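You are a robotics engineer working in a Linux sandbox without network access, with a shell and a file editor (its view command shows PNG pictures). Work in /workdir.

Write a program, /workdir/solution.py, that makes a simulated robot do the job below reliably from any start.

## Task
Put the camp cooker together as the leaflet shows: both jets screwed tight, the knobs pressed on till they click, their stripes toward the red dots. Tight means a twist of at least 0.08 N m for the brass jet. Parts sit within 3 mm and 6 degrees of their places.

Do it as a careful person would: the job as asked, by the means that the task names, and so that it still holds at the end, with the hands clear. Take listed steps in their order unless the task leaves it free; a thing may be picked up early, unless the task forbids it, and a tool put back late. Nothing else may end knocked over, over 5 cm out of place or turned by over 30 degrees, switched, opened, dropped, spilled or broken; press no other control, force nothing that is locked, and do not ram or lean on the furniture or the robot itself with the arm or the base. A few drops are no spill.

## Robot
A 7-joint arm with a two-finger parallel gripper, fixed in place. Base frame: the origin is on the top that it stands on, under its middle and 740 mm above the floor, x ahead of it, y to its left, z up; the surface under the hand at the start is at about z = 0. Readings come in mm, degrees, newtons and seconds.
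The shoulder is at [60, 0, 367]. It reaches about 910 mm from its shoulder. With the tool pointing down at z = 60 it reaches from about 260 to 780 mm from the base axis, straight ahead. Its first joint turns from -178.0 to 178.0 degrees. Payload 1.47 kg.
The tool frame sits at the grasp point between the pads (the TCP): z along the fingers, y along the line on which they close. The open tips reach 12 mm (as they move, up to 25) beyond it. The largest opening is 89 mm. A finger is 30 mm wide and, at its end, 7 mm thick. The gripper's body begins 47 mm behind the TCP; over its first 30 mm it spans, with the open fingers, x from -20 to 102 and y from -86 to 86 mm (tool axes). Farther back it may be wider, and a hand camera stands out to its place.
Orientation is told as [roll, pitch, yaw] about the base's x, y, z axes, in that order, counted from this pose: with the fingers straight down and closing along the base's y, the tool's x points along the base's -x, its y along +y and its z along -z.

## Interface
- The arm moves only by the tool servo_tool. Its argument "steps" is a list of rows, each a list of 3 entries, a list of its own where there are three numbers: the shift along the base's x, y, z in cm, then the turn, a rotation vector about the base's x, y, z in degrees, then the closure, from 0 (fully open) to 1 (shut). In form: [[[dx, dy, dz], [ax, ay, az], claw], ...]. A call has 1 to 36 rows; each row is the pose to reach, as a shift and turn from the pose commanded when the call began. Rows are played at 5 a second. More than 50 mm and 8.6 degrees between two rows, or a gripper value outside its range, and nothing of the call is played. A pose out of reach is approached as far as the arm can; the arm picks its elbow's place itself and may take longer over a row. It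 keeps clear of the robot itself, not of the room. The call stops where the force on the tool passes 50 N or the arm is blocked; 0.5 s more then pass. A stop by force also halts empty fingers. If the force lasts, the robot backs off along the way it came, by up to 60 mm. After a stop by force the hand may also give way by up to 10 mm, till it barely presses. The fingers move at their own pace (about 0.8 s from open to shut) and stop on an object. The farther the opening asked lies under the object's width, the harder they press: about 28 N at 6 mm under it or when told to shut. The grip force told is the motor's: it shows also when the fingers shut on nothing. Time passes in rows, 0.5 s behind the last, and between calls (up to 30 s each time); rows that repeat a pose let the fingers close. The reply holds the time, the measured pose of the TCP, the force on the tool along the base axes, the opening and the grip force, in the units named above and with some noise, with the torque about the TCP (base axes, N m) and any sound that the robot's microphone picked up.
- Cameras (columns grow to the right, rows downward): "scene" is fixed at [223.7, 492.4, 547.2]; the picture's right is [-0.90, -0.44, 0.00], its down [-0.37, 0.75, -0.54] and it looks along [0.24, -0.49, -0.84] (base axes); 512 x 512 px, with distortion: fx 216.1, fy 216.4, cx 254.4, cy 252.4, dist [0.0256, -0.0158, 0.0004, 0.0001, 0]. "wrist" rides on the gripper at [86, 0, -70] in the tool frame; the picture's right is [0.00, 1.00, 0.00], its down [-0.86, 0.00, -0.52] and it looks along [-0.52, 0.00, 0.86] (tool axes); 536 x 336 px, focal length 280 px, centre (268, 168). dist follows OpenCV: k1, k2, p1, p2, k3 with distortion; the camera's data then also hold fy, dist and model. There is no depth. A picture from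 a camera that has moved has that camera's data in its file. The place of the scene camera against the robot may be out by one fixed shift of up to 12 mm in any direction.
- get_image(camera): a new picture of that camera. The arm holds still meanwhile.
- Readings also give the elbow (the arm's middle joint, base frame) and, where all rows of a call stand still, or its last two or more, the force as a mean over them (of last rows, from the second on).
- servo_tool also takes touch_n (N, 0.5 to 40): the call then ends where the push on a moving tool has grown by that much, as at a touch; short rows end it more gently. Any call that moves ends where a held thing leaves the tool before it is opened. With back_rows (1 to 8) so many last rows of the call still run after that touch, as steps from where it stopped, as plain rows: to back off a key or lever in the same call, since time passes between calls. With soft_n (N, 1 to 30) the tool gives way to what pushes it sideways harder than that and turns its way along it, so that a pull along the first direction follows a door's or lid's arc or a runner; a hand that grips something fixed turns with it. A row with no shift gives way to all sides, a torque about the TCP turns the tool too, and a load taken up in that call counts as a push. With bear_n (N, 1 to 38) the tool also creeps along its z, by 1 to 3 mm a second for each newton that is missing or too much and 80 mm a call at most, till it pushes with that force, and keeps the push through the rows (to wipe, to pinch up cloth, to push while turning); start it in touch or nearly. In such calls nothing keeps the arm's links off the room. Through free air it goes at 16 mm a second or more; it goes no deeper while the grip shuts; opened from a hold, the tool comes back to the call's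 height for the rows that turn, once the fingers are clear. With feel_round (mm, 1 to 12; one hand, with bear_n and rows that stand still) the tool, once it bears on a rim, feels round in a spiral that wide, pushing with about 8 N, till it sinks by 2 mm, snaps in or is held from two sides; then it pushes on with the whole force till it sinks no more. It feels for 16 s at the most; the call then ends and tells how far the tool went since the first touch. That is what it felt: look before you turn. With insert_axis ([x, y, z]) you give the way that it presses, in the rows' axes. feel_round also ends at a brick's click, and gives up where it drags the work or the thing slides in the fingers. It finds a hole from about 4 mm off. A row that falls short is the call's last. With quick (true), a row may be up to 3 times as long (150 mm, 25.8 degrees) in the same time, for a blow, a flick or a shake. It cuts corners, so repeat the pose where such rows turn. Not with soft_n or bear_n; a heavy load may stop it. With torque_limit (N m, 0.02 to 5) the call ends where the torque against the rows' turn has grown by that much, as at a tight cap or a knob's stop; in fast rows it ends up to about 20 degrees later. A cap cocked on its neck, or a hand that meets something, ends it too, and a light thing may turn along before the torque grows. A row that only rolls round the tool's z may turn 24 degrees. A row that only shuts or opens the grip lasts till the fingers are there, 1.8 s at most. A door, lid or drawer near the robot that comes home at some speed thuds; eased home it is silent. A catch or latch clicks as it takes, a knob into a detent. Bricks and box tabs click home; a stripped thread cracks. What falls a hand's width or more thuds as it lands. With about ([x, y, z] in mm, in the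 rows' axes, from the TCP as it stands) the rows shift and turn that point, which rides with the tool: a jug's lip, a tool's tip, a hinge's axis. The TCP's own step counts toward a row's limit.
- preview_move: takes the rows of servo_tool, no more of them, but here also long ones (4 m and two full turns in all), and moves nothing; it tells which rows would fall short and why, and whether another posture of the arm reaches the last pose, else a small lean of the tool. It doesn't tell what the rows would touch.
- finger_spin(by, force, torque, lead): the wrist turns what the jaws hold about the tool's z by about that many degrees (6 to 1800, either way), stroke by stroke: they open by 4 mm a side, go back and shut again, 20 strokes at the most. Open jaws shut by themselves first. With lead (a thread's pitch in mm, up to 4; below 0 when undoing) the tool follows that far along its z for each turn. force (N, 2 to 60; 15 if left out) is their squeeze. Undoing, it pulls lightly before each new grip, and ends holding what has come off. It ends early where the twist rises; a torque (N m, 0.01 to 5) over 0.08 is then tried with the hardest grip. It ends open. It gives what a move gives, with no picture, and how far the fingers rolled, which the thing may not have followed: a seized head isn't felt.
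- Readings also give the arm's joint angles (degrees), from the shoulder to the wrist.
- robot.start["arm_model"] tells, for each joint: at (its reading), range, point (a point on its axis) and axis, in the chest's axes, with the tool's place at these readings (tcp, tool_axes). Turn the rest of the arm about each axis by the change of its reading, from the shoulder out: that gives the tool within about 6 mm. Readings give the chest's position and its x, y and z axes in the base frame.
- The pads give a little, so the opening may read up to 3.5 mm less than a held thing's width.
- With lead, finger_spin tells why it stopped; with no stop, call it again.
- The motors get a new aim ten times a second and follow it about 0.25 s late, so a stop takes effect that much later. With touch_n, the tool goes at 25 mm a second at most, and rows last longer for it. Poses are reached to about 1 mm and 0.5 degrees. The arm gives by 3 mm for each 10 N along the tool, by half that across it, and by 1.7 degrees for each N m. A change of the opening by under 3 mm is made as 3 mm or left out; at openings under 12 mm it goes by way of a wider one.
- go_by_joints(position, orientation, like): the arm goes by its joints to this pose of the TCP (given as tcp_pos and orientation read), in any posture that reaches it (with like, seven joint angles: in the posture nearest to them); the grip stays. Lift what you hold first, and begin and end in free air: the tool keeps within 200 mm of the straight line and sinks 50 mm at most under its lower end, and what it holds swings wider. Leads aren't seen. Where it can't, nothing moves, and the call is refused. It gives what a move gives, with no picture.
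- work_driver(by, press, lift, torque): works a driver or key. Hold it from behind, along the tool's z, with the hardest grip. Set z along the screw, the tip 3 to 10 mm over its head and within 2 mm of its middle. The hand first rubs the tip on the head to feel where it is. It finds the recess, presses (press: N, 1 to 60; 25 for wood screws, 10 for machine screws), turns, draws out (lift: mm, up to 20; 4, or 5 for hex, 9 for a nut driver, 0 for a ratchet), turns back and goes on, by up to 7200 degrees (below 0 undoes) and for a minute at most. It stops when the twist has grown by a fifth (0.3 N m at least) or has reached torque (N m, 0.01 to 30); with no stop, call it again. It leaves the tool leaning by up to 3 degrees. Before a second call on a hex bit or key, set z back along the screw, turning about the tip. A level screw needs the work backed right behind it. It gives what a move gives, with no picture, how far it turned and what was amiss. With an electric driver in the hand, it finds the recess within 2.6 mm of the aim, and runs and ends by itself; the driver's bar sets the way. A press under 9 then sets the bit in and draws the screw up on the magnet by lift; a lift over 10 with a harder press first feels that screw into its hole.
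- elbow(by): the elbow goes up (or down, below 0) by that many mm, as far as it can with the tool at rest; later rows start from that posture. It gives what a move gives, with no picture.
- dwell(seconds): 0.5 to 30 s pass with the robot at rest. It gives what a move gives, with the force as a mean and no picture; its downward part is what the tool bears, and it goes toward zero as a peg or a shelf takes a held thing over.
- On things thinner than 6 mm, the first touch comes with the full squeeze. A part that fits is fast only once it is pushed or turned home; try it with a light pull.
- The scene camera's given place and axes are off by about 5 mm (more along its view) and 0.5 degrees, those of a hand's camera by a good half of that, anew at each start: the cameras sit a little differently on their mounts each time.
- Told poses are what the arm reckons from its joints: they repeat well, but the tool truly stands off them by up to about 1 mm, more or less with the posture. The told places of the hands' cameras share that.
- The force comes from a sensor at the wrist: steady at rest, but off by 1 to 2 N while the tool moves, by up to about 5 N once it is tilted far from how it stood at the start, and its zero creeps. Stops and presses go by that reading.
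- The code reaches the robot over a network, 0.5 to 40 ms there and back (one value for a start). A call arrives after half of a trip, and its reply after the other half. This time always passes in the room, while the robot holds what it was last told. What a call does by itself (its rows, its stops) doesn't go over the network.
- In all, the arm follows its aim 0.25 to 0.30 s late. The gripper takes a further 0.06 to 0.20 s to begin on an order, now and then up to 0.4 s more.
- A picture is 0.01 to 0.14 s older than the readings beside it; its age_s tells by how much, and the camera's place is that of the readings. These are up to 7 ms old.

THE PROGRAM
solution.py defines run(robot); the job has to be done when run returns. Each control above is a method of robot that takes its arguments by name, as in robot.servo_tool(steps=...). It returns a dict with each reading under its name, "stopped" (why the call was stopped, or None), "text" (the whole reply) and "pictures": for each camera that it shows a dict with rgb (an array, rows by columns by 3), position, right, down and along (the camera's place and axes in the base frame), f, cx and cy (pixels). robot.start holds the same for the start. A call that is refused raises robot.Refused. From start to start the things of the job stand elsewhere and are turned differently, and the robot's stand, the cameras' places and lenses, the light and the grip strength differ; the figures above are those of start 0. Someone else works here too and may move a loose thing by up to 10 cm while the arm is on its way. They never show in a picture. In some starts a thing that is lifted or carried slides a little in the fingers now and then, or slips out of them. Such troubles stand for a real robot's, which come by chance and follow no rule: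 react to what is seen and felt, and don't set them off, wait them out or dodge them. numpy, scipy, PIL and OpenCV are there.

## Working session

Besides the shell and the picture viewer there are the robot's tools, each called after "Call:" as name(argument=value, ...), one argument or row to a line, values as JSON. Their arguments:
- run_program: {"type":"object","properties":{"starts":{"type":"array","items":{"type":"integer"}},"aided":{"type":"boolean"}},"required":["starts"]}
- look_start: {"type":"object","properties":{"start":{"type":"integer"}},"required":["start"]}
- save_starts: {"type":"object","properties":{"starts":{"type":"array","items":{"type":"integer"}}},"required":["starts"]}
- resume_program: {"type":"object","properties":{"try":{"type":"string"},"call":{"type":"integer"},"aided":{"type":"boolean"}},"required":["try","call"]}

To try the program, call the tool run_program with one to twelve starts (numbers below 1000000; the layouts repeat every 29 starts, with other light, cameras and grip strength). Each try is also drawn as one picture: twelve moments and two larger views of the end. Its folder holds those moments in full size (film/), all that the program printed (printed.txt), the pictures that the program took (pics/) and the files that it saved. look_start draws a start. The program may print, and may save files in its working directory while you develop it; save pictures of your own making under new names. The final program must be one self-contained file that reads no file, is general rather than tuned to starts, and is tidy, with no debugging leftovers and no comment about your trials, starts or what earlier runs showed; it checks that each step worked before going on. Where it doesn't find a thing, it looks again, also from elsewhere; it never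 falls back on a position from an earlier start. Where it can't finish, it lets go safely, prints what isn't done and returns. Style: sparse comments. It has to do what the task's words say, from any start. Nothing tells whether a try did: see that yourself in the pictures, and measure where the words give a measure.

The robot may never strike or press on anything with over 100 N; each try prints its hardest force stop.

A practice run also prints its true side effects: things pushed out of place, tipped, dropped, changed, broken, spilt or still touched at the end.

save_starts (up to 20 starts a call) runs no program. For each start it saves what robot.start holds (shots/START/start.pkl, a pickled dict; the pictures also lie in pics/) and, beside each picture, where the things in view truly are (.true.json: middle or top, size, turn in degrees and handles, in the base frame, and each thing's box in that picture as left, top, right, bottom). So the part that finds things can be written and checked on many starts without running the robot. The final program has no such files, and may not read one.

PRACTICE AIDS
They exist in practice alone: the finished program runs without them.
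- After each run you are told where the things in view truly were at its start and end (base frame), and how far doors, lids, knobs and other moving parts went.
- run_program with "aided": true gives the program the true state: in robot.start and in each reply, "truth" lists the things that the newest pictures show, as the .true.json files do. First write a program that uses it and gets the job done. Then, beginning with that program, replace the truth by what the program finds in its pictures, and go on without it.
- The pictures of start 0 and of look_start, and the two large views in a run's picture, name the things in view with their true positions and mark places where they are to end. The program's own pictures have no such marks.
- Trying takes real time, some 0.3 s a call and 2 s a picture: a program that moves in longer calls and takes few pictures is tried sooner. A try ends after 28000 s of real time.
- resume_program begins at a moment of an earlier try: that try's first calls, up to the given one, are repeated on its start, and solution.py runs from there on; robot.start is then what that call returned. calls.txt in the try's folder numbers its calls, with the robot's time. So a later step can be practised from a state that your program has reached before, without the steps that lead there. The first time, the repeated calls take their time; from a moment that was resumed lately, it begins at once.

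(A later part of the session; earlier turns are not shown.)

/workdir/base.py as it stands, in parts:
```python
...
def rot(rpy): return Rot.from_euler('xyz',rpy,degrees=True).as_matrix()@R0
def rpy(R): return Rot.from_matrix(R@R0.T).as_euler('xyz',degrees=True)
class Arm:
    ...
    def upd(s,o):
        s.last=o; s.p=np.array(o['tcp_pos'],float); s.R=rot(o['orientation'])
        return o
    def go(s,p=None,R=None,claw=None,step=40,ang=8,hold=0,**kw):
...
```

View /workdir/v/a.png

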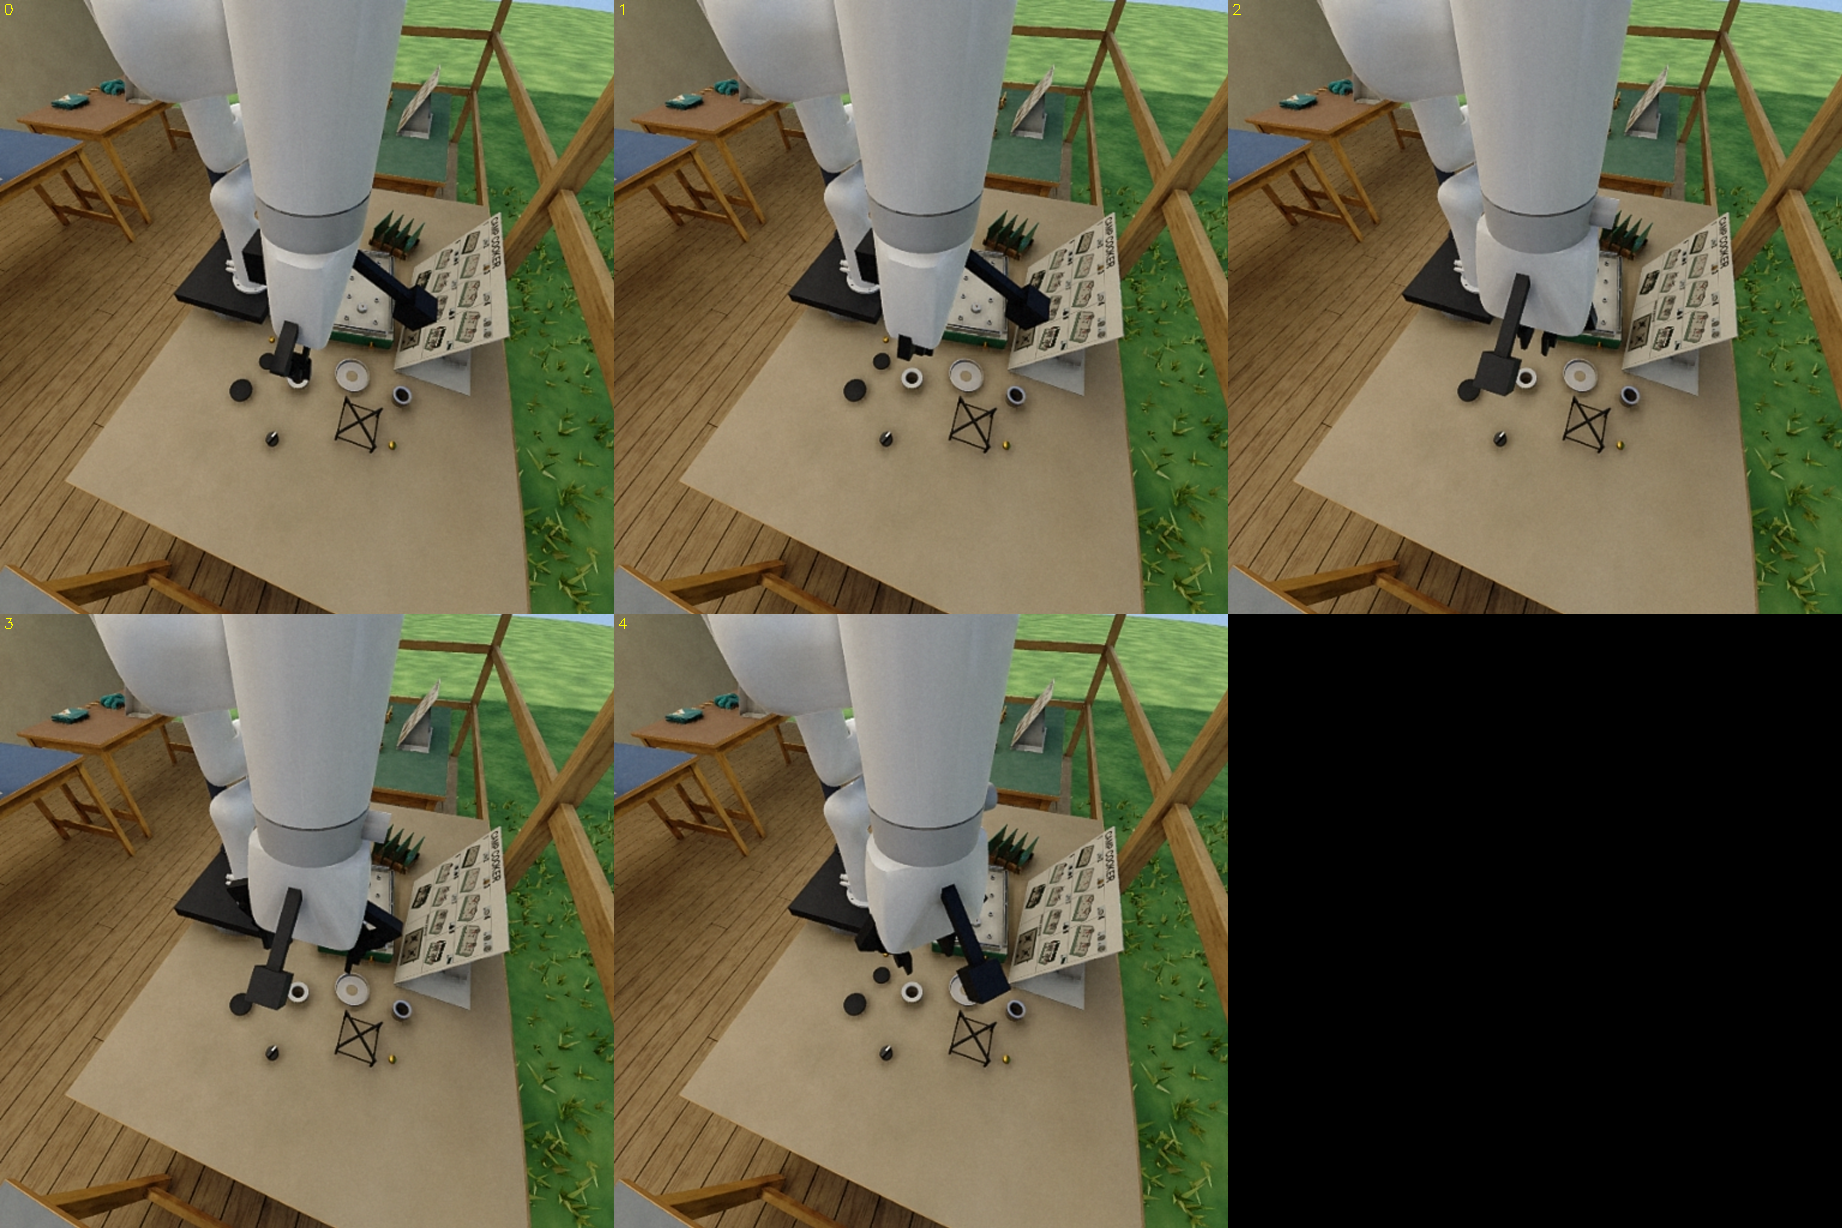

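View /workdir/v/b.png

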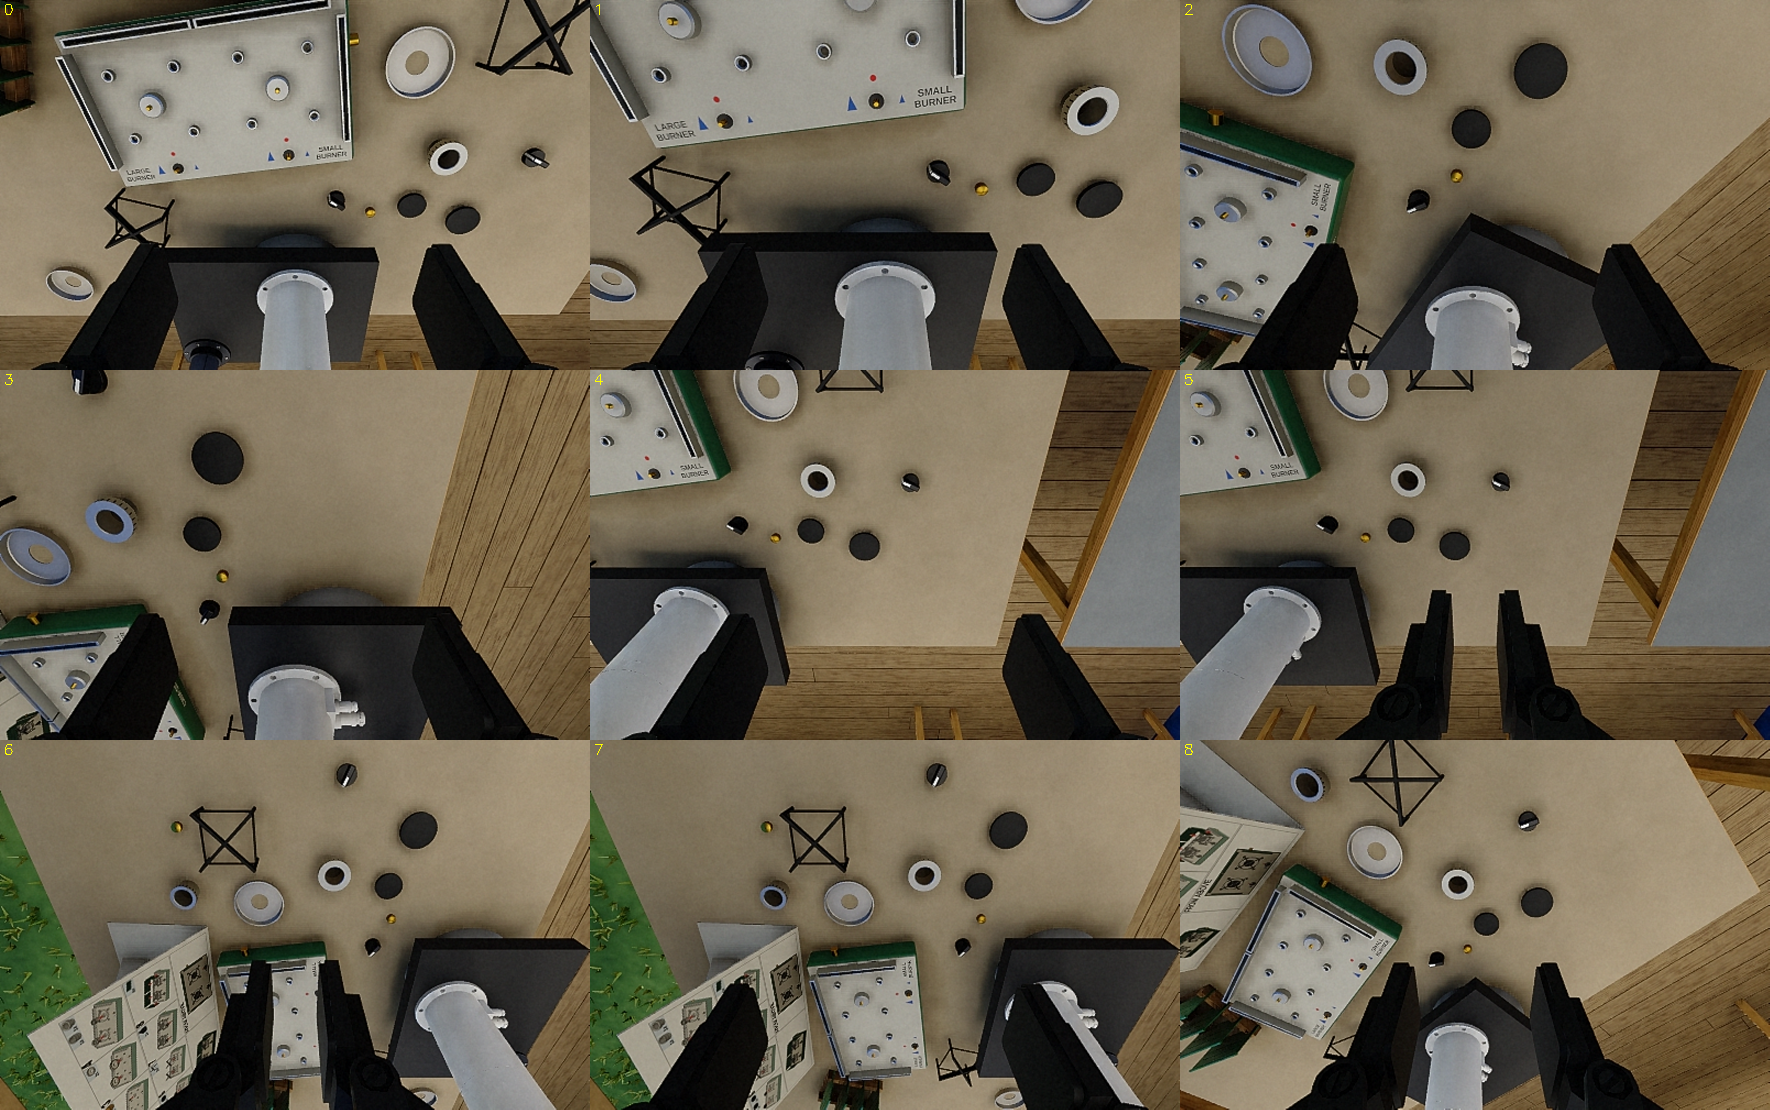

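```bash
cd /workdir; cat > ik.py <<'E'
import numpy as np
from scipy.spatial.transform import Rotation as Rot
S=np.array([60,0,367.]); LIM=np.array([[-175,175],[-116,118],[-175,175],[-3,181],[-175,175],[-95,178],[-175,175]])
def Rz(a): c,s=np.cos(a),np.sin(a); return np.array([[c,-s,0],[s,c,0],[0,0,1]])
def Ry(a): c,s=np.cos(a),np.sin(a); return np.array([[c,0,s],[0,1,0],[-s,0,c]])
UP=np.array([52.5,0,293.]); FO=np.array([-77.5,0,342.5]); HA=np.array([-76,0,246.8]); T0=np.diag([-1.,-1,1])
def fk(q):
    q=np.radians(q); A=Rz(q[0])@Ry(q[1])@Rz(q[2]); E=S+A@UP; B=A@Ry(q[3]); W=E+B@FO; C=B@Rz(q[4])@Ry(q[5])
    return W+C@HA, C@Rz(q[6])@T0, E, W
def wrap(a): return (a+180)%360-180
def ik(p,R,q7):
    C=R@T0@Rz(-np.radians(q7)); W=p-C@HA; d=W-S; L=np.linalg.norm(d); out=[]
    a,b=np.linalg.norm(UP),np.linalg.norm(FO); c=(L*L-a*a-b*b)/(2*a*b)
    if abs(c)>1: return out
    q4=np.arccos(c)+np.arctan2(UP[0],UP[2])-np.arctan2(FO[0],FO[2])
    v=Ry(-q4)@UP+FO; e=C.T@d; h=np.hypot(e[0],e[2])
    if abs(v[2])>h: return out
    for sg in (1,-1):
        q6=sg*np.arccos(v[2]/h)-np.arctan2(e[0],e[2]); f=Ry(q6)@e
        q5=np.arctan2(v[1],v[0])-np.arctan2(f[1],f[0])
        A=C@Ry(-q6)@Rz(-q5)@Ry(-q4)
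        for s2 in (1,-1):
            q2=s2*np.arccos(np.clip(A[2,2],-1,1)); q1=np.arctan2(s2*A[1,2],s2*A[0,2]); q3=np.arctan2(s2*A[2,1],-s2*A[2,0])
            q=wrap(np.degrees([q1,q2,q3,q4,q5,q6,0])); q[6]=q7; q[3]=np.degrees(q4)
            out.append(q)
    return out
E
python3 - <<'E'
from ik import *
from base import rot
np.set_printoptions(precision=0,suppress=True,linewidth=150)
print(fk([0.3, -27.1, -0.2, 133.9, -0.2, 73.2, 0.4]))
for p,y in (([210,0,25],180),([190,0,130],180)):
  p=np.array(p,float)
  for q7 in range(0,181,15):
    for q in ik(p,rot([0,0,y]),q7):
        t,R,E,W=fk(q); assert np.abs(t-p).max()<1e-3
        ok=((q>=LIM[:,0])&(q<=LIM[:,1])).all()
        if E[2]>300: print(q7,q,ok,'E',E,'W',W)
E
```

```text
(array([400.,  -0., 380.]), array([[ 1., -0.,  0.],
       [-0., -1., -0.],
       [ 0.,  0., -1.]]), array([-27.,  -1., 652.]), array([324.,   0., 627.]))
0 [  0.  26.   0. 184.   0. -29.   0.] False E [234.   0. 608.] W [134.   0. 272.]
0 [-180.  -26. -180.  184.    0.  -29.    0.] False E [234.   0. 608.] W [134.   0. 272.]
15 [ 17.  28. -22. 183. -20. -30.  15.] False E [237.  34. 604.] W [137. -20. 272.]
15 [-163.  -28.  158.  183.  -20.  -30.   15.] False E [237.  34. 604.] W [137. -20. 272.]
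30 [-151.   92.   37.  181. -143.   93.   30.] False E [-179. -170.  314.] W [144. -38. 272.]
30 [  29.  -92. -143.  181. -143.   93.   30.] False E [-179. -170.  314.] W [144. -38. 272.]
30 [ 31.  33. -39. 181. -37. -34.  30.] False E [243.  74. 590.] W [144. -38. 272.]
30 [-149.  -33.  141.  181.  -37.  -34.   30.] False E [243.  74. 590.] W [144. -38. 272.]
45 [-134.   78.   51.  179. -129.   77.   45.] True E [-114. -239.  397.] W [156. -54. 272.]
45 [  46.  -78. -129.  179. -129.   77.   45.] True E [-114. -239.  397.] W [156. -54. 272.]
45 [ 44.  43. -50. 179. -51. -42.  45.] True E [250. 125. 559.] W [156. -54. 272.]
45 [-136.  -43.  130.  179.  -51.  -42.   45.] True E [250. 125. 559.] W [156. -54. 272.]
60 [-116.   57.   56.  176. -121.   55.   60.] True E [ -14. -255.  502.] W [172. -66. 272.]
60 [  64.  -57. -124.  176. -121.   55.   60.] True E [ -14. -255.  502.] W [172. -66. 272.]
60 [ 56.  58. -57. 176. -59. -56.  60.] True E [245. 194. 497.] W [172. -66. 272.]
60 [-124.  -58.  123.  176.  -59.  -56.   60.] True E [245. 194. 497.] W [172. -66. 272.]
75 [ -95.   38.   51.  173. -120.   34.   75.] True E [  85. -208.  578.] W [190. -73. 272.]
75 [  85.  -38. -129.  173. -120.   34.   75.] True E [  85. -208.  578.] W [190. -73. 272.]
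75 [ 68.  80. -59. 173. -60. -76.  75.] True E [209. 256. 391.] W [190. -73. 272.]
75 [-112.  -80.  121.  173.  -60.  -76.   75.] True E [209. 256. 391.] W [190. -73. 272.]
90 [ -71.   27.   38.  170. -125.   20.   90.] True E [ 146. -150.  609.] W [210. -76. 272.]
90 [ 109.  -27. -142.  170. -125.   20.   90.] True E [ 146. -150.  609.] W [210. -76. 272.]
105 [ -49.   23.   23.  167. -132.   12.  105.] True E [ 179. -107.  618.] W [230. -73. 272.]
105 [ 131.  -23. -157.  167. -132.   12.  105.] True E [ 179. -107.  618.] W [230. -73. 272.]
120 [ -33.   22.   12.  164. -141.    7.  120.] True E [198. -77. 619.] W [248. -66. 272.]
120 [ 147.  -22. -168.  164. -141.    7.  120.] True E [198. -77. 619.] W [248. -66. 272.]
135 [ -22.   22.    6.  162. -151.    5.  135.] True E [210. -53. 619.] W [264. -54. 272.]
135 [ 158.  -22. -174.  162. -151.    5.  135.] True E [210. -53. 619.] W [264. -54. 272.]
150 [ -13.   22.    3.  161. -160.    3.  150.] True E [217. -34. 618.] W [276. -38. 272.]
150 [ 167.  -22. -177.  161. -160.    3.  150.] False E [217. -34. 618.] W [276. -38. 272.]
165 [  -6.   23.    1.  160. -170.    2.  165.] True E [220. -16. 617.] W [283. -20. 272.]
165 [ 174.  -23. -179.  160. -170.    2.  165.] False E [220. -16. 617.] W [283. -20. 272.]
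180 [  -0.   23.    0.  159. -180.    2.  180.] False E [222.  -0. 617.] W [286.  -0. 272.]
180 [-180.  -23. -180.  159. -180.    2.  180.] False E [222.   0. 617.] W [286.   0. 272.]
0 [-180.   96. -180.  201.    0.   76.    0.] False E [-237.   -0.  387.] W [114.   0. 377.]
0 [  0. -96.   0. 201.   0.  76.   0.] False E [-237.    0.  387.] W [114.   0. 377.]
15 [179.  90. 118. 198. -63.  81.  15.] False E [-233.  -42.  394.] W [117. -20. 377.]
15 [ -1. -90. -62. 198. -63.  81.  15.] False E [-233.  -42.  394.] W [117. -20. 377.]
90 [  87.   49. -112.  178. -113.  -50.   90.] True E [119. 206. 574.] W [190. -76. 377.]
90 [ -93.  -49.   68.  178. -113.  -50.   90.] True E [119. 206. 574.] W [190. -76. 377.]
105 [  97.   33. -120.  175. -127.  -36.  105.] True E [ 89. 140. 628.] W [210. -73. 377.]
105 [ -83.  -33.   60.  175. -127.  -36.  105.] True E [ 89. 140. 628.] W [210. -73. 377.]
120 [ 107.   23. -127.  172. -139.  -29.  120.] True E [ 75.  96. 648.] W [228. -66. 377.]
120 [ -73.  -23.   53.  172. -139.  -29.  120.] True E [ 75.  96. 648.] W [228. -66. 377.]
135 [ 118.   17. -133.  170. -149.  -25.  135.] True E [ 69.  65. 657.] W [244. -54. 377.]
135 [ -62.  -17.   47.  170. -149.  -25.  135.] True E [ 69.  65. 657.] W [244. -54. 377.]
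150 [ 132.   13. -143.  168. -160.  -24.  150.] True E [ 66.  41. 662.] W [256. -38. 377.]
150 [ -48.  -13.   37.  168. -160.  -24.  150.] True E [ 66.  41. 662.] W [256. -38. 377.]
165 [ 153.   10. -158.  167. -170.  -23.  165.] True E [ 65.  19. 664.] W [263. -20. 377.]
165 [ -27.  -10.   22.  167. -170.  -23.  165.] True E [ 65.  19. 664.] W [263. -20. 377.]
180 [-180.    9. -180.  167. -180.  -22.  180.] False E [ 65.   0. 665.] W [266.   0. 377.]
180 [   0.   -9.   -0.  167. -180.  -22.  180.] False E [ 65.  -0. 665.] W [266.  -0. 377.]
```

```bash
cd /workdir; cat > vis0.py <<'E'
import numpy as np, cv2, json, glob
from scipy.spatial.transform import Rotation as Rot
from scipy.optimize import least_squares
np.set_printoptions(precision=2,suppress=True,linewidth=150)
class V:
    def __init__(s,f):
        j=json.load(open(f[:-4]+'.json')); s.j=j; s.im=cv2.imread(f)[:,:,::-1].astype(np.float32)
        s.p0=np.array(j['position']); s.C0=Rot.from_matrix(np.c_[j['right'],j['down'],j['along']]).as_matrix(); s.f=j['f']; s.c=np.array([j['cx'],j['cy']])-0.5; s.set(np.zeros(6))
    def set(s,d): s.p=s.p0+s.C0@d[:3]; s.C=s.C0@Rot.from_rotvec(np.radians(d[3:])).as_matrix()
    def proj(s,X):
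        Y=(np.asarray(X,float)-s.p)@s.C; return Y[...,:2]/Y[...,2:]*s.f+s.c
    def back(s,u,z):
        u=np.asarray(u,float); d=np.concatenate([(u-s.c)/s.f,np.ones(u.shape[:-1]+(1,))],-1)@s.C.T
        return s.p+d*((z-s.p[2])/d[...,2])[...,None]
    def rect(s,pose,z,ext,k):
        x=np.arange(ext[0],ext[1],1/k); y=np.arange(ext[3],ext[2],-1/k); X,Y=np.meshgrid(x,y)
        u=s.proj(place(pose,np.stack([X,Y,X*0+z],-1))).astype(np.float32)
        return cv2.remap(s.im,u[...,0],u[...,1],cv2.INTER_CUBIC)
def place(pose,X):
    a=np.radians(pose[2]); c,s=np.cos(a),np.sin(a)
    return X@np.array([[c,s,0],[-s,c,0],[0,0,1]])+[pose[0],pose[1],0]
def marks(v):
    im=v.im; out=[]
    for kind,sc in (('r',(im[...,0]-np.maximum(im[...,1],im[...,2]))/(im[...,0]+20)),('b',(im[...,2]-im[...,0])/(im[...,2]+20))):
        n,l,st,c=cv2.connectedComponentsWithStats((sc>.3).astype(np.uint8))
        for i in range(1,n):
            if st[i,4]>6: out.append((kind,c[i],st[i,4]))
    return out
E
python3 - <<'E'
from vis0 import *
fs=sorted(glob.glob('runs/004_start1/pics/*wrist.png'))[1:8]
pose=[351+0.29*8,59+.96*8,-107]
for f in fs:
    v=V(f)
    for k,c,a in marks(v):
        X=v.back(c,55.); a_=np.radians(107); d=X[:2]-pose[:2]; L=np.array([np.cos(a_)*d[0]-np.sin(a_)*d[1],np.sin(a_)*d[0]+np.cos(a_)*d[1]])
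        if abs(L[0])<170 and -105<L[1]<-50: print(f[-13:],k,a,L)
E
```

```text
003_wrist.png r 18 [-79.96 -63.99]
003_wrist.png r 21 [ 80.99 -62.56]
003_wrist.png b 45 [-105.76  -88.61]
003_wrist.png b 43 [ 55.23 -87.26]
003_wrist.png b 7 [-53.61 -89.45]
003_wrist.png b 9 [107.38 -88.37]
008_wrist.png r 80 [-79.93 -62.18]
008_wrist.png b 206 [-105.95  -86.67]
008_wrist.png b 208 [ 56.26 -85.46]
008_wrist.png b 60 [-53.52 -87.67]
013_wrist.png r 82 [ 79.91 -61.75]
013_wrist.png b 214 [ 53.84 -86.48]
013_wrist.png b 58 [-55.67 -88.42]
013_wrist.png b 55 [106.33 -87.28]
013_wrist.png b 10 [169.31 -62.89]
015_wrist.png r 15 [-79.54 -81.28]
015_wrist.png r 71 [-79.82 -61.92]
015_wrist.png b 238 [-105.64  -86.29]
015_wrist.png b 79 [-85.22 -84.73]
015_wrist.png b 68 [-53.46 -86.99]
015_wrist.png b 68 [ 54.97 -81.65]
015_wrist.png b 78 [-74.02 -84.18]
017_wrist.png r 144 [-79.4  -62.01]
017_wrist.png b 45 [-53.1 -85. ]
017_wrist.png b 234 [-105.39  -83.13]
```

```bash
cd /workdir; cat >> vis0.py <<'E'
def grid(im,ext,k,step=10):
    im=np.clip(im,0,255).astype(np.uint8)[:,:,::-1].copy()
    for x in range(int(np.ceil(ext[0]/step))*step,int(ext[1]),step):
        u=int(round((x-ext[0])*k)); 
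        for y in range(int(np.ceil(ext[2]/step))*step,int(ext[3]),step):
            cv2.circle(im,(u,int(round((ext[3]-y)*k))),1,(0,0,255),-1)
        if x%(2*step)==0: cv2.putText(im,str(x),(u-10,12),0,.4,(0,255,255))
    for y in range(int(np.ceil(ext[2]/step))*step,int(ext[3]),step):
        if y%(2*step)==0: cv2.putText(im,str(y),(0,int((ext[3]-y)*k)+4),0,.4,(0,255,255))
    return im
E
python3 - <<'E'
from vis0 import *
fs=sorted(glob.glob('runs/004_start1/pics/*wrist.png'))[1:8]
pose=[351+0.29*8,59+.96*8,-106.7]
ext=(-185,185,-115,115);k=4
a=grid(V(fs[0]).rect(pose,55,ext,k),ext,k)
b=np.hstack([grid(V(fs[1]).rect(pose,77,(-185,0,-50,115),k),(-185,0,-50,115),k),grid(V(fs[3]).rect(pose,77,(0,185,-50,115),k),(0,185,-50,115),k)])
cv2.imwrite('v/a.png',np.vstack([a,b]))
E
```

```text
(no output)
```

View /workdir/v/a.png

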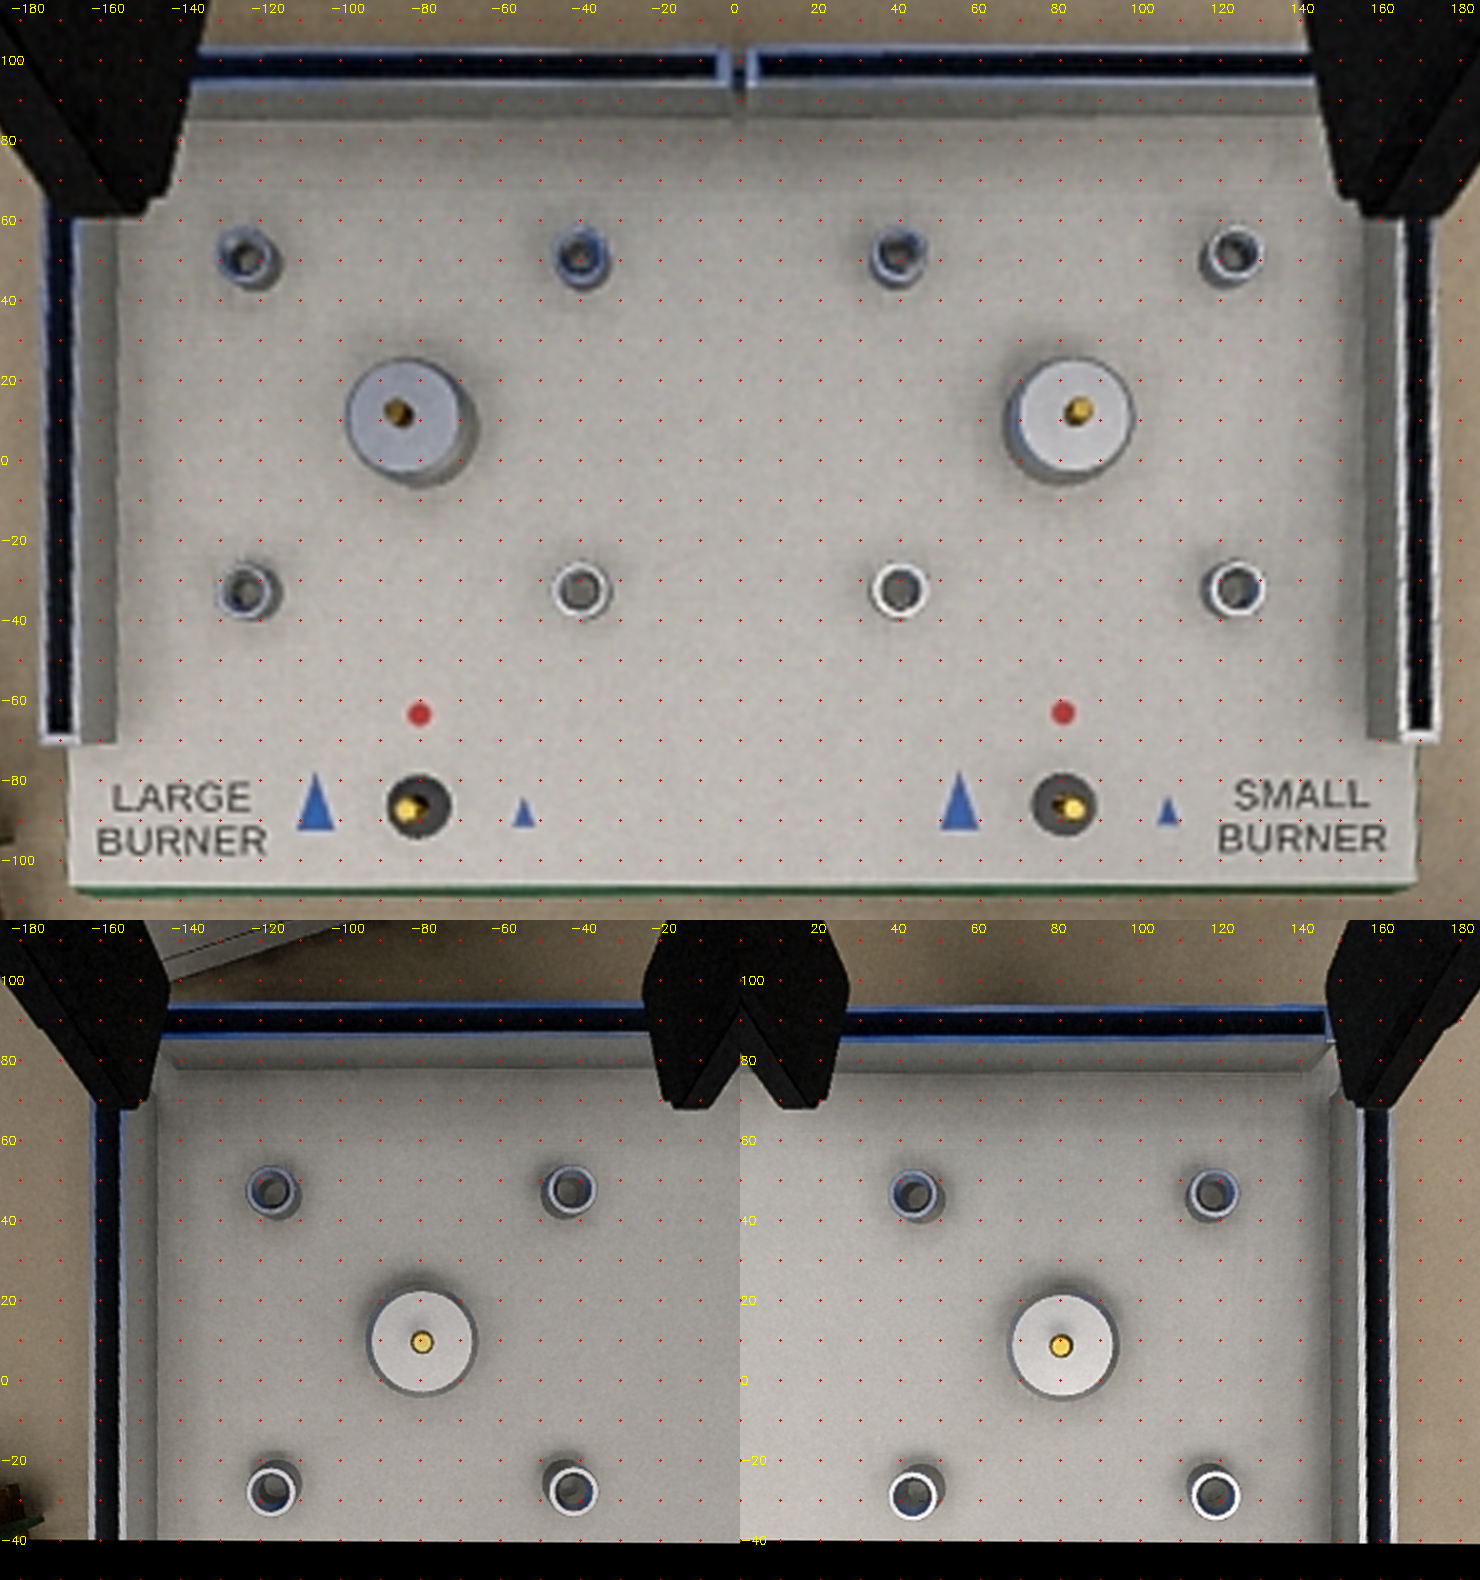

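```bash
cd /workdir; cat > exp1.py <<'E'
def run(robot):
    np.set_printoptions(precision=2,suppress=True,linewidth=150)
    A=Arm(robot)
    A.go([420,100,380])
    o=A.upd(robot.go_by_joints(position=[400,0,300],orientation=[0,0,180],like=[0,-20,0,120,0,80,0]))
    cmd=np.array([400,0,300.]); print(A.p-cmd)
    def mv(d,n,hold):
        nonlocal cmd
        d=np.array(d,float); cmd=cmd+d
        rows=[[list(d*k/n/10),[0,0,0],0] for k in range(1,n+1)]; rows+=[rows[-1]]*hold
        t0=A.last['t']; A.upd(robot.servo_tool(steps=rows)); e=A.p-cmd; a=np.array(A.last['orientation']); t=A.last['t']-t0
        A.upd(robot.dwell(seconds=1)); print(d,n,hold,'t',round(t,1),e,a,'->',A.p-cmd,A.last['orientation'])
    for hold in (0,1,2):
        mv([0,-120,0],3,hold); mv([0,120,-100],4,hold); mv([0,0,100],3,hold)
    for d in ([.3,0,0],[.3,0,0],[.3,0,0],[1,0,0],[-1,0,0],[0,.5,0],[0,.5,0],[0,-2,0],[0,0,-1],[0,0,-10],[0,0,-10],[5,0,0],[-5,0,0]): mv(d,1,1)
    def prev(p,R=None):
        d=np.array(p)-A.p; w=np.zeros(3) if R is None else Rot.from_matrix(R@A.R.T).as_rotvec(degrees=True)
        o=robot.preview_move(steps=[[list(d/10),list(w),0.7]])
        print(p,None if R is None else rpy(R),o['text'])
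    for like in ([-48,-13,37,168,-160,-24,150],):
        A.go([330,0,300],claw=.7)
        o=A.upd(robot.go_by_joints(position=[260,0,250],orientation=[0,0,180],like=like)); print(o['text'])
        for p in ([190,0,200],[190,0,90],[180,0,90],[175,0,90],[170,0,90],[177,43,90],[177,-77,90],[183,-18,90],[211,-39,25],[190,-71,25],[163,-133,25],[61,-190,40],[400,0,90],[550,0,90],[650,0,90]): prev(p)
        for y in (90,120,150,210,240,270): prev([185,0,90],rot([0,0,y])); prev([190,-71,25],rot([0,0,y]))
        for p in ([200,0,200],[185,0,150],[180,0,120],[177,43,120],[177,-77,120],[190,-71,60],[190,-71,200],[300,-71,200],[400,-71,200],[500,-71,200],[300,-71,200]):
            o=A.go(p,hold=1); print(p,o['tcp_pos'],o['orientation'],o['joint angles'],o['stopped'])
E
cat base.py exp1.py > solution.py
```

```text
(no output)
```

Call:
run_program(
  starts=[17],
  aided=true,
)

```text
start 17: the program crashed; ended at 67 s after 48 calls; force stops 0; side effects: none; picture: runs/006_start17/film.png
truly, at the start (base frame, mm): cooker case middle [370.0, 92.0, 39.0], turned -83.0 degrees; drip dish middle [-16.0, 459.0, 7.0], turned 116.0 degrees; large burner ring middle [280.0, -230.0, 17.0], turned 5.0 degrees; large burner cap middle [147.0, -298.0, 8.0], turned -85.0 degrees; pan support middle [159.0, 262.0, 31.0], turned 73.0 degrees; drip dish middle [410.0, -167.0, 7.0], turned -88.0 degrees; small burner ring middle [537.0, -189.0, 17.0], turned 83.0 degrees; small burner cap middle [180.0, -201.0, 8.0], turned -43.0 degrees; pan support middle [450.0, -290.0, 31.0], turned -90.0 degrees; wind shield middle [383.0, 436.0, 49.0], turned -110.0 degrees; wind shield middle [423.0, 421.0, 49.0], turned -110.0 degrees; wind shield middle [462.0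, 407.0, 49.0], turned -110.0 degrees; wind shield middle [502.0, 393.0, 49.0], turned -110.0 degrees; gas knob middle [190.0, -71.0, 13.0], turned -35.0 degrees; brass jet middle [536.0, -302.0, 7.0], turned 17.0 degrees; gas knob middle [269.0, -379.0, 13.0], turned -25.0 degrees
truly, at the end (base frame, mm): cooker case middle [370.0, 92.0, 39.0], turned -83.0 degrees; drip dish middle [-16.0, 459.0, 7.0], turned 116.0 degrees; large burner ring middle [280.0, -230.0, 17.0], turned 5.0 degrees; large burner cap middle [147.0, -298.0, 8.0], turned -85.0 degrees; pan support middle [159.0, 262.0, 31.0], turned 73.0 degrees; drip dish middle [410.0, -167.0, 7.0], turned -88.0 degrees; small burner ring middle [537.0, -189.0, 17.0], turned 83.0 degrees; small burner cap middle [180.0, -201.0, 8.0], turned -43.0 degrees; pan support middle [450.0, -290.0, 31.0], turned -90.0 degrees; wind shield middle [383.0, 436.0, 49.0], turned -110.0 degrees; wind shield middle [423.0, 421.0, 49.0], turned -110.0 degrees; wind shield middle [462.0, 407.0, 49.0], turned -110.0 degrees; wind shield middle [502.0, 393.0, 49.0], turned -110.0 degrees; brass jet middle [163.0, -133.0, 7.0], turned -56.0 degrees; gas knob middle [190.0, -71.0, 13.0], turned -35.0 degrees; brass jet middle [536.0, -302.0, 7.0], turned 17.0 degrees
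]
[  0.   0. 100.] 3 1 t 1.3 [-0.3 -0.1  0.4] [   0.     0.  -179.9] -> [-0.3 -0.1  0.3] [0.0, -0.1, -179.9]
[   0. -120.    0.] 3 2 t 1.7 [ 0.  -0.7  0.1] [   0.    -0.1 -179.9] -> [ 0.  -0.6  0.1] [0.0, -0.1, -179.9]
[   0.  120. -100.] 4 2 t 1.7 [ 0.1 -0.2 -0.2] [   0.    -0.1 -179.9] -> [ 0.2 -0.4  0. ] [0.0, -0.1, -179.9]
[  0.   0. 100.] 3 2 t 1.6 [-0.2 -0.5  0.1] [   0.    -0.1 -179.9] -> [-0.2 -0.5  0. ] [0.0, -0.1, -179.9]
[0.3 0.  0. ] 1 1 t 0.9 [-0.5 -0.5  0. ] [   0.    -0.1 -179.9] -> [-0.5 -0.5  0. ] [0.0, -0.1, -179.9]
[0.3 0.  0. ] 1 1 t 0.9 [0.3 0.  0. ] [   0.    -0.1 -179.9] -> [0.2 0.  0. ] [0.0, -0.1, -179.9]
[0.3 0.  0. ] 1 1 t 1.0 [-0.1  0.   0. ] [   0.    -0.1 -179.9] -> [-0.1  0.   0. ] [0.0, -0.1, -179.9]
[1. 0. 0.] 1 1 t 0.9 [ 0.3 -0.8 -0.2] [   0.    -0.1 -179.9] -> [ 0.2 -0.7 -0.3] [0.0, -0.1, -179.9]
[-1.  0.  0.] 1 1 t 0.9 [-0.  -0.1 -0.2] [   0.    -0.1 -179.9] -> [ 0.1 -0.2 -0.2] [0.0, -0.1, -179.9]
[0.  0.5 0. ] 1 1 t 0.9 [ 0.1 -0.7 -0.2] [   0.    -0.1 -179.9] -> [ 0.1 -0.7 -0.2] [0.0, -0.1, -179.9]
[0.  0.5 0. ] 1 1 t 0.9 [ 0.1 -1.2 -0.2] [   0.    -0.1 -179.9] -> [ 0.1 -1.2 -0.2] [0.0, -0.1, -179.9]
[ 0. -2.  0.] 1 1 t 0.9 [ 0.4 -0.3 -0.2] [   0.    -0.1 -179.9] -> [ 0.4 -0.2 -0.2] [0.0, -0.1, -179.9]
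[ 0.  0. -1.] 1 1 t 1.0 [ 0.1 -0.1 -0.3] [   0.    -0.1 -179.9] -> [ 0.2 -0.1 -0.2] [0.0, -0.1, -179.9]
[  0.   0. -10.] 1 1 t 0.9 [ 0.1 -0.3  0.5] [   0.    -0.1 -179.9] -> [ 0.1 -0.2  0.6] [0.0, -0.1, -179.9]
[  0.   0. -10.] 1 1 t 0.9 [ 0.4 -0.3  0.1] [   0.    -0.1 -179.9] -> [ 0.5 -0.3  0.3] [0.0, -0.1, -179.9]
[5. 0. 0.] 1 1 t 1.0 [ 0.1 -0.2  0.4] [   0.    -0.1 -179.9] -> [-0.  -0.2  0.3] [0.0, -0.1, -179.9]
[-5.  0.  0.] 1 1 t 1.0 [-0.1 -0.6  0.2] [   0.    -0.1 -179.9] -> [ 0.1 -0.5  0.4] [0.0, -0.1, -179.9]
Traceback (most recent call last):
  File "solution.py", line 54, in run
    o=A.upd(robot.go_by_joints(position=[260,0,250],orientation=[0,0,180],like=like)); print(o['text'])
            ~~~~~~~~~~~~~~~~~~^^^^^^^^^^^^^^^^^^^^^^^^^^^^^^^^^^^^^^^^^^^^^^^^^^^^^^
Refused: it found no way there; nothing moved
```

```bash
cd /workdir; cat $(ls -d runs/* | tail -1)/printed.txt | cut -c1-260 | head -75
```

```text
[ 0.1  0.1 -0.5]
[   0. -120.    0.] 3 0 t 1.9 [ 0.2  0.9 -0.5] [   0.1   -0.2 -179.8] -> [ 0.3  0.9 -0.5] [0.1, -0.2, -179.8]
[   0.  120. -100.] 4 0 t 2.1 [-0.2 -0.2  0.8] [   0.    -0.1 -180. ] -> [-0.2 -0.1  0.8] [0.0, -0.1, -179.9]
[  0.   0. 100.] 3 0 t 1.2 [ 0.2 -0.6  0.3] [   0.     0.  -179.9] -> [ 0.4 -0.6  0.1] [0.0, -0.1, -179.9]
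[   0. -120.    0.] 3 1 t 2.1 [0.3 0.7 0. ] [   0.    -0.1 -179.9] -> [0.3 0.6 0. ] [0.0, -0.1, -179.9]
[   0.  120. -100.] 4 1 t 2.3 [ 0.5 -0.4  0.7] [   0.    -0.1 -179.9] -> [ 0.5 -0.3  0.6] [0.0, -0.1, -179.9]
[  0.   0. 100.] 3 1 t 1.3 [-0.3 -0.1  0.4] [   0.     0.  -179.9] -> [-0.3 -0.1  0.3] [0.0, -0.1, -179.9]
[   0. -120.    0.] 3 2 t 1.7 [ 0.  -0.7  0.1] [   0.    -0.1 -179.9] -> [ 0.  -0.6  0.1] [0.0, -0.1, -179.9]
[   0.  120. -100.] 4 2 t 1.7 [ 0.1 -0.2 -0.2] [   0.    -0.1 -179.9] -> [ 0.2 -0.4  0. ] [0.0, -0.1, -179.9]
[  0.   0. 100.] 3 2 t 1.6 [-0.2 -0.5  0.1] [   0.    -0.1 -179.9] -> [-0.2 -0.5  0. ] [0.0, -0.1, -179.9]
[0.3 0.  0. ] 1 1 t 0.9 [-0.5 -0.5  0. ] [   0.    -0.1 -179.9] -> [-0.5 -0.5  0. ] [0.0, -0.1, -179.9]
[0.3 0.  0. ] 1 1 t 0.9 [0.3 0.  0. ] [   0.    -0.1 -179.9] -> [0.2 0.  0. ] [0.0, -0.1, -179.9]
[0.3 0.  0. ] 1 1 t 1.0 [-0.1  0.   0. ] [   0.    -0.1 -179.9] -> [-0.1  0.   0. ] [0.0, -0.1, -179.9]
[1. 0. 0.] 1 1 t 0.9 [ 0.3 -0.8 -0.2] [   0.    -0.1 -179.9] -> [ 0.2 -0.7 -0.3] [0.0, -0.1, -179.9]
[-1.  0.  0.] 1 1 t 0.9 [-0.  -0.1 -0.2] [   0.    -0.1 -179.9] -> [ 0.1 -0.2 -0.2] [0.0, -0.1, -179.9]
[0.  0.5 0. ] 1 1 t 0.9 [ 0.1 -0.7 -0.2] [   0.    -0.1 -179.9] -> [ 0.1 -0.7 -0.2] [0.0, -0.1, -179.9]
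[0.  0.5 0. ] 1 1 t 0.9 [ 0.1 -1.2 -0.2] [   0.    -0.1 -179.9] -> [ 0.1 -1.2 -0.2] [0.0, -0.1, -179.9]
[ 0. -2.  0.] 1 1 t 0.9 [ 0.4 -0.3 -0.2] [   0.    -0.1 -179.9] -> [ 0.4 -0.2 -0.2] [0.0, -0.1, -179.9]
[ 0.  0. -1.] 1 1 t 1.0 [ 0.1 -0.1 -0.3] [   0.    -0.1 -179.9] -> [ 0.2 -0.1 -0.2] [0.0, -0.1, -179.9]
[  0.   0. -10.] 1 1 t 0.9 [ 0.1 -0.3  0.5] [   0.    -0.1 -179.9] -> [ 0.1 -0.2  0.6] [0.0, -0.1, -179.9]
[  0.   0. -10.] 1 1 t 0.9 [ 0.4 -0.3  0.1] [   0.    -0.1 -179.9] -> [ 0.5 -0.3  0.3] [0.0, -0.1, -179.9]
[5. 0. 0.] 1 1 t 1.0 [ 0.1 -0.2  0.4] [   0.    -0.1 -179.9] -> [-0.  -0.2  0.3] [0.0, -0.1, -179.9]
[-5.  0.  0.] 1 1 t 1.0 [-0.1 -0.6  0.2] [   0.    -0.1 -179.9] -> [ 0.1 -0.5  0.4] [0.0, -0.1, -179.9]
Traceback (most recent call last):
  File "solution.py", line 54, in run
    o=A.upd(robot.go_by_joints(position=[260,0,250],orientation=[0,0,180],like=like)); print(o['text'])
            ~~~~~~~~~~~~~~~~~~^^^^^^^^^^^^^^^^^^^^^^^^^^^^^^^^^^^^^^^^^^^^^^^^^^^^^^
Refused: it found no way there; nothing moved
```

```bash
cd /workdir; python3 - <<'E'
from ik import *
from base import rot
np.set_printoptions(precision=0,suppress=True,linewidth=150)
for p,y in (([300,0,250],180),([420,0,300],180),([260,0,150],180)):
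  p=np.array(p,float); print(p)
  for q7 in range(0,181,20):
    for q in ik(p,rot([0,0,y]),q7):
        t,R,E,W=fk(q)
        ok=((q>=LIM[:,0])&(q<=LIM[:,1])).all()
        if E[2]>300 and abs(q[2])<=90: print(q7,q,ok,'E',E,'W',W)
a=ik(np.array([330,0,300.]),rot([0,0,180]),0)
for q in a: print(q)
E
```

```text
[300.   0. 250.]
0 [  0. -44.   0. 166.   0.  58.   0.] True E [-107.    0.  613.] W [224.   0. 497.]
20 [ 28. -49. -28. 165. -24.  62.  20.] True E [ -98. -111.  593.] W [229. -26. 497.]
40 [ 53. -66. -50. 163. -46.  78.  40.] True E [ -59. -229.  516.] W [242. -49. 497.]
60 [  79. -101.  -58.  159.  -63.  111.   60.] True E [  49. -296.  339.] W [262. -66. 497.]
100 [-107.  -75.   65.  150. -119.  -89.  100.] True E [187. 251. 464.] W [313. -75. 497.]
120 [ -94.  -47.   66.  146. -133.  -67.  120.] True E [121. 197. 582.] W [338. -66. 497.]
140 [ -81.  -29.   63.  143. -149.  -56.  140.] True E [ 87. 126. 635.] W [358. -49. 497.]
160 [ -60.  -16.   51.  141. -164.  -50.  160.] True E [ 72.  61. 658.] W [371. -26. 497.]
180 [   0.   -9.   -0.  140. -180.  -49.  180.] False E [ 68.  -0. 665.] W [376.  -0. 497.]
[420.   0. 300.]
0 [  0. -19.   0. 141.   0.  58.   0.] True E [ 12.   0. 661.] W [344.   0. 547.]
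20 [ 52. -29. -47. 140. -24.  63.  20.] True E [  21. -112.  640.] W [349. -26. 547.]
40 [ 78. -54. -63. 137. -47.  79.  40.] True E [  60. -228.  559.] W [362. -49. 547.]
60 [105. -99. -56. 133. -72. 121.  60.] True E [ 177. -273.  351.] W [382. -66. 547.]
120 [-119.  -63.   76.  118. -120.  -89.  120.] True E [229. 198. 512.] W [458. -66. 547.]
140 [  64.   37.  -89.  114. -141.  -71.  140.] True E [184. 134. 602.] W [478. -49. 547.]
160 [  55.   19.  -67.  111. -161.  -63.  160.] True E [165.  65. 638.] W [491. -26. 547.]
180 [   0.    9.   -0.  110. -180.  -61.  180.] False E [160.   0. 648.] W [496.   0. 547.]
[260.   0. 150.]
0 [  0. -38.   0. 182.   0.  35.   0.] False E [-78.   0. 631.] W [184.   0. 397.]
20 [ 19. -41. -32. 181. -33.  40.  20.] True E [-79. -78. 618.] W [189. -26. 397.]
40 [ 43. -59. -65. 177. -63.  60.  40.] True E [ -84. -198.  537.] W [202. -49. 397.]
100 [-100.  -53.   78.  163. -113.  -58.  100.] True E [150. 215. 553.] W [273. -75. 397.]
120 [ -94.  -29.   76.  159. -132.  -39.  120.] True E [120. 128. 629.] W [298. -66. 397.]
140 [ -89.  -17.   77.  156. -148.  -32.  140.] True E [109.  74. 651.] W [318. -49. 397.]
160 [ -81.   -8.   75.  154. -164.  -29.  160.] True E [106.  34. 659.] W [331. -26. 397.]
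180 [   0.   -1.   -0.  153. -180.  -28.  180.] False E [105.  -0. 661.] W [336.  -0. 397.]
[   0.  134. -180.  156. -180. -159.    0.]
[-180. -134.    0.  156. -180. -159.    0.]
[-180.   40. -180.  156.    0.   64.    0.]
[  0. -40.   0. 156.   0.  64.   0.]
```

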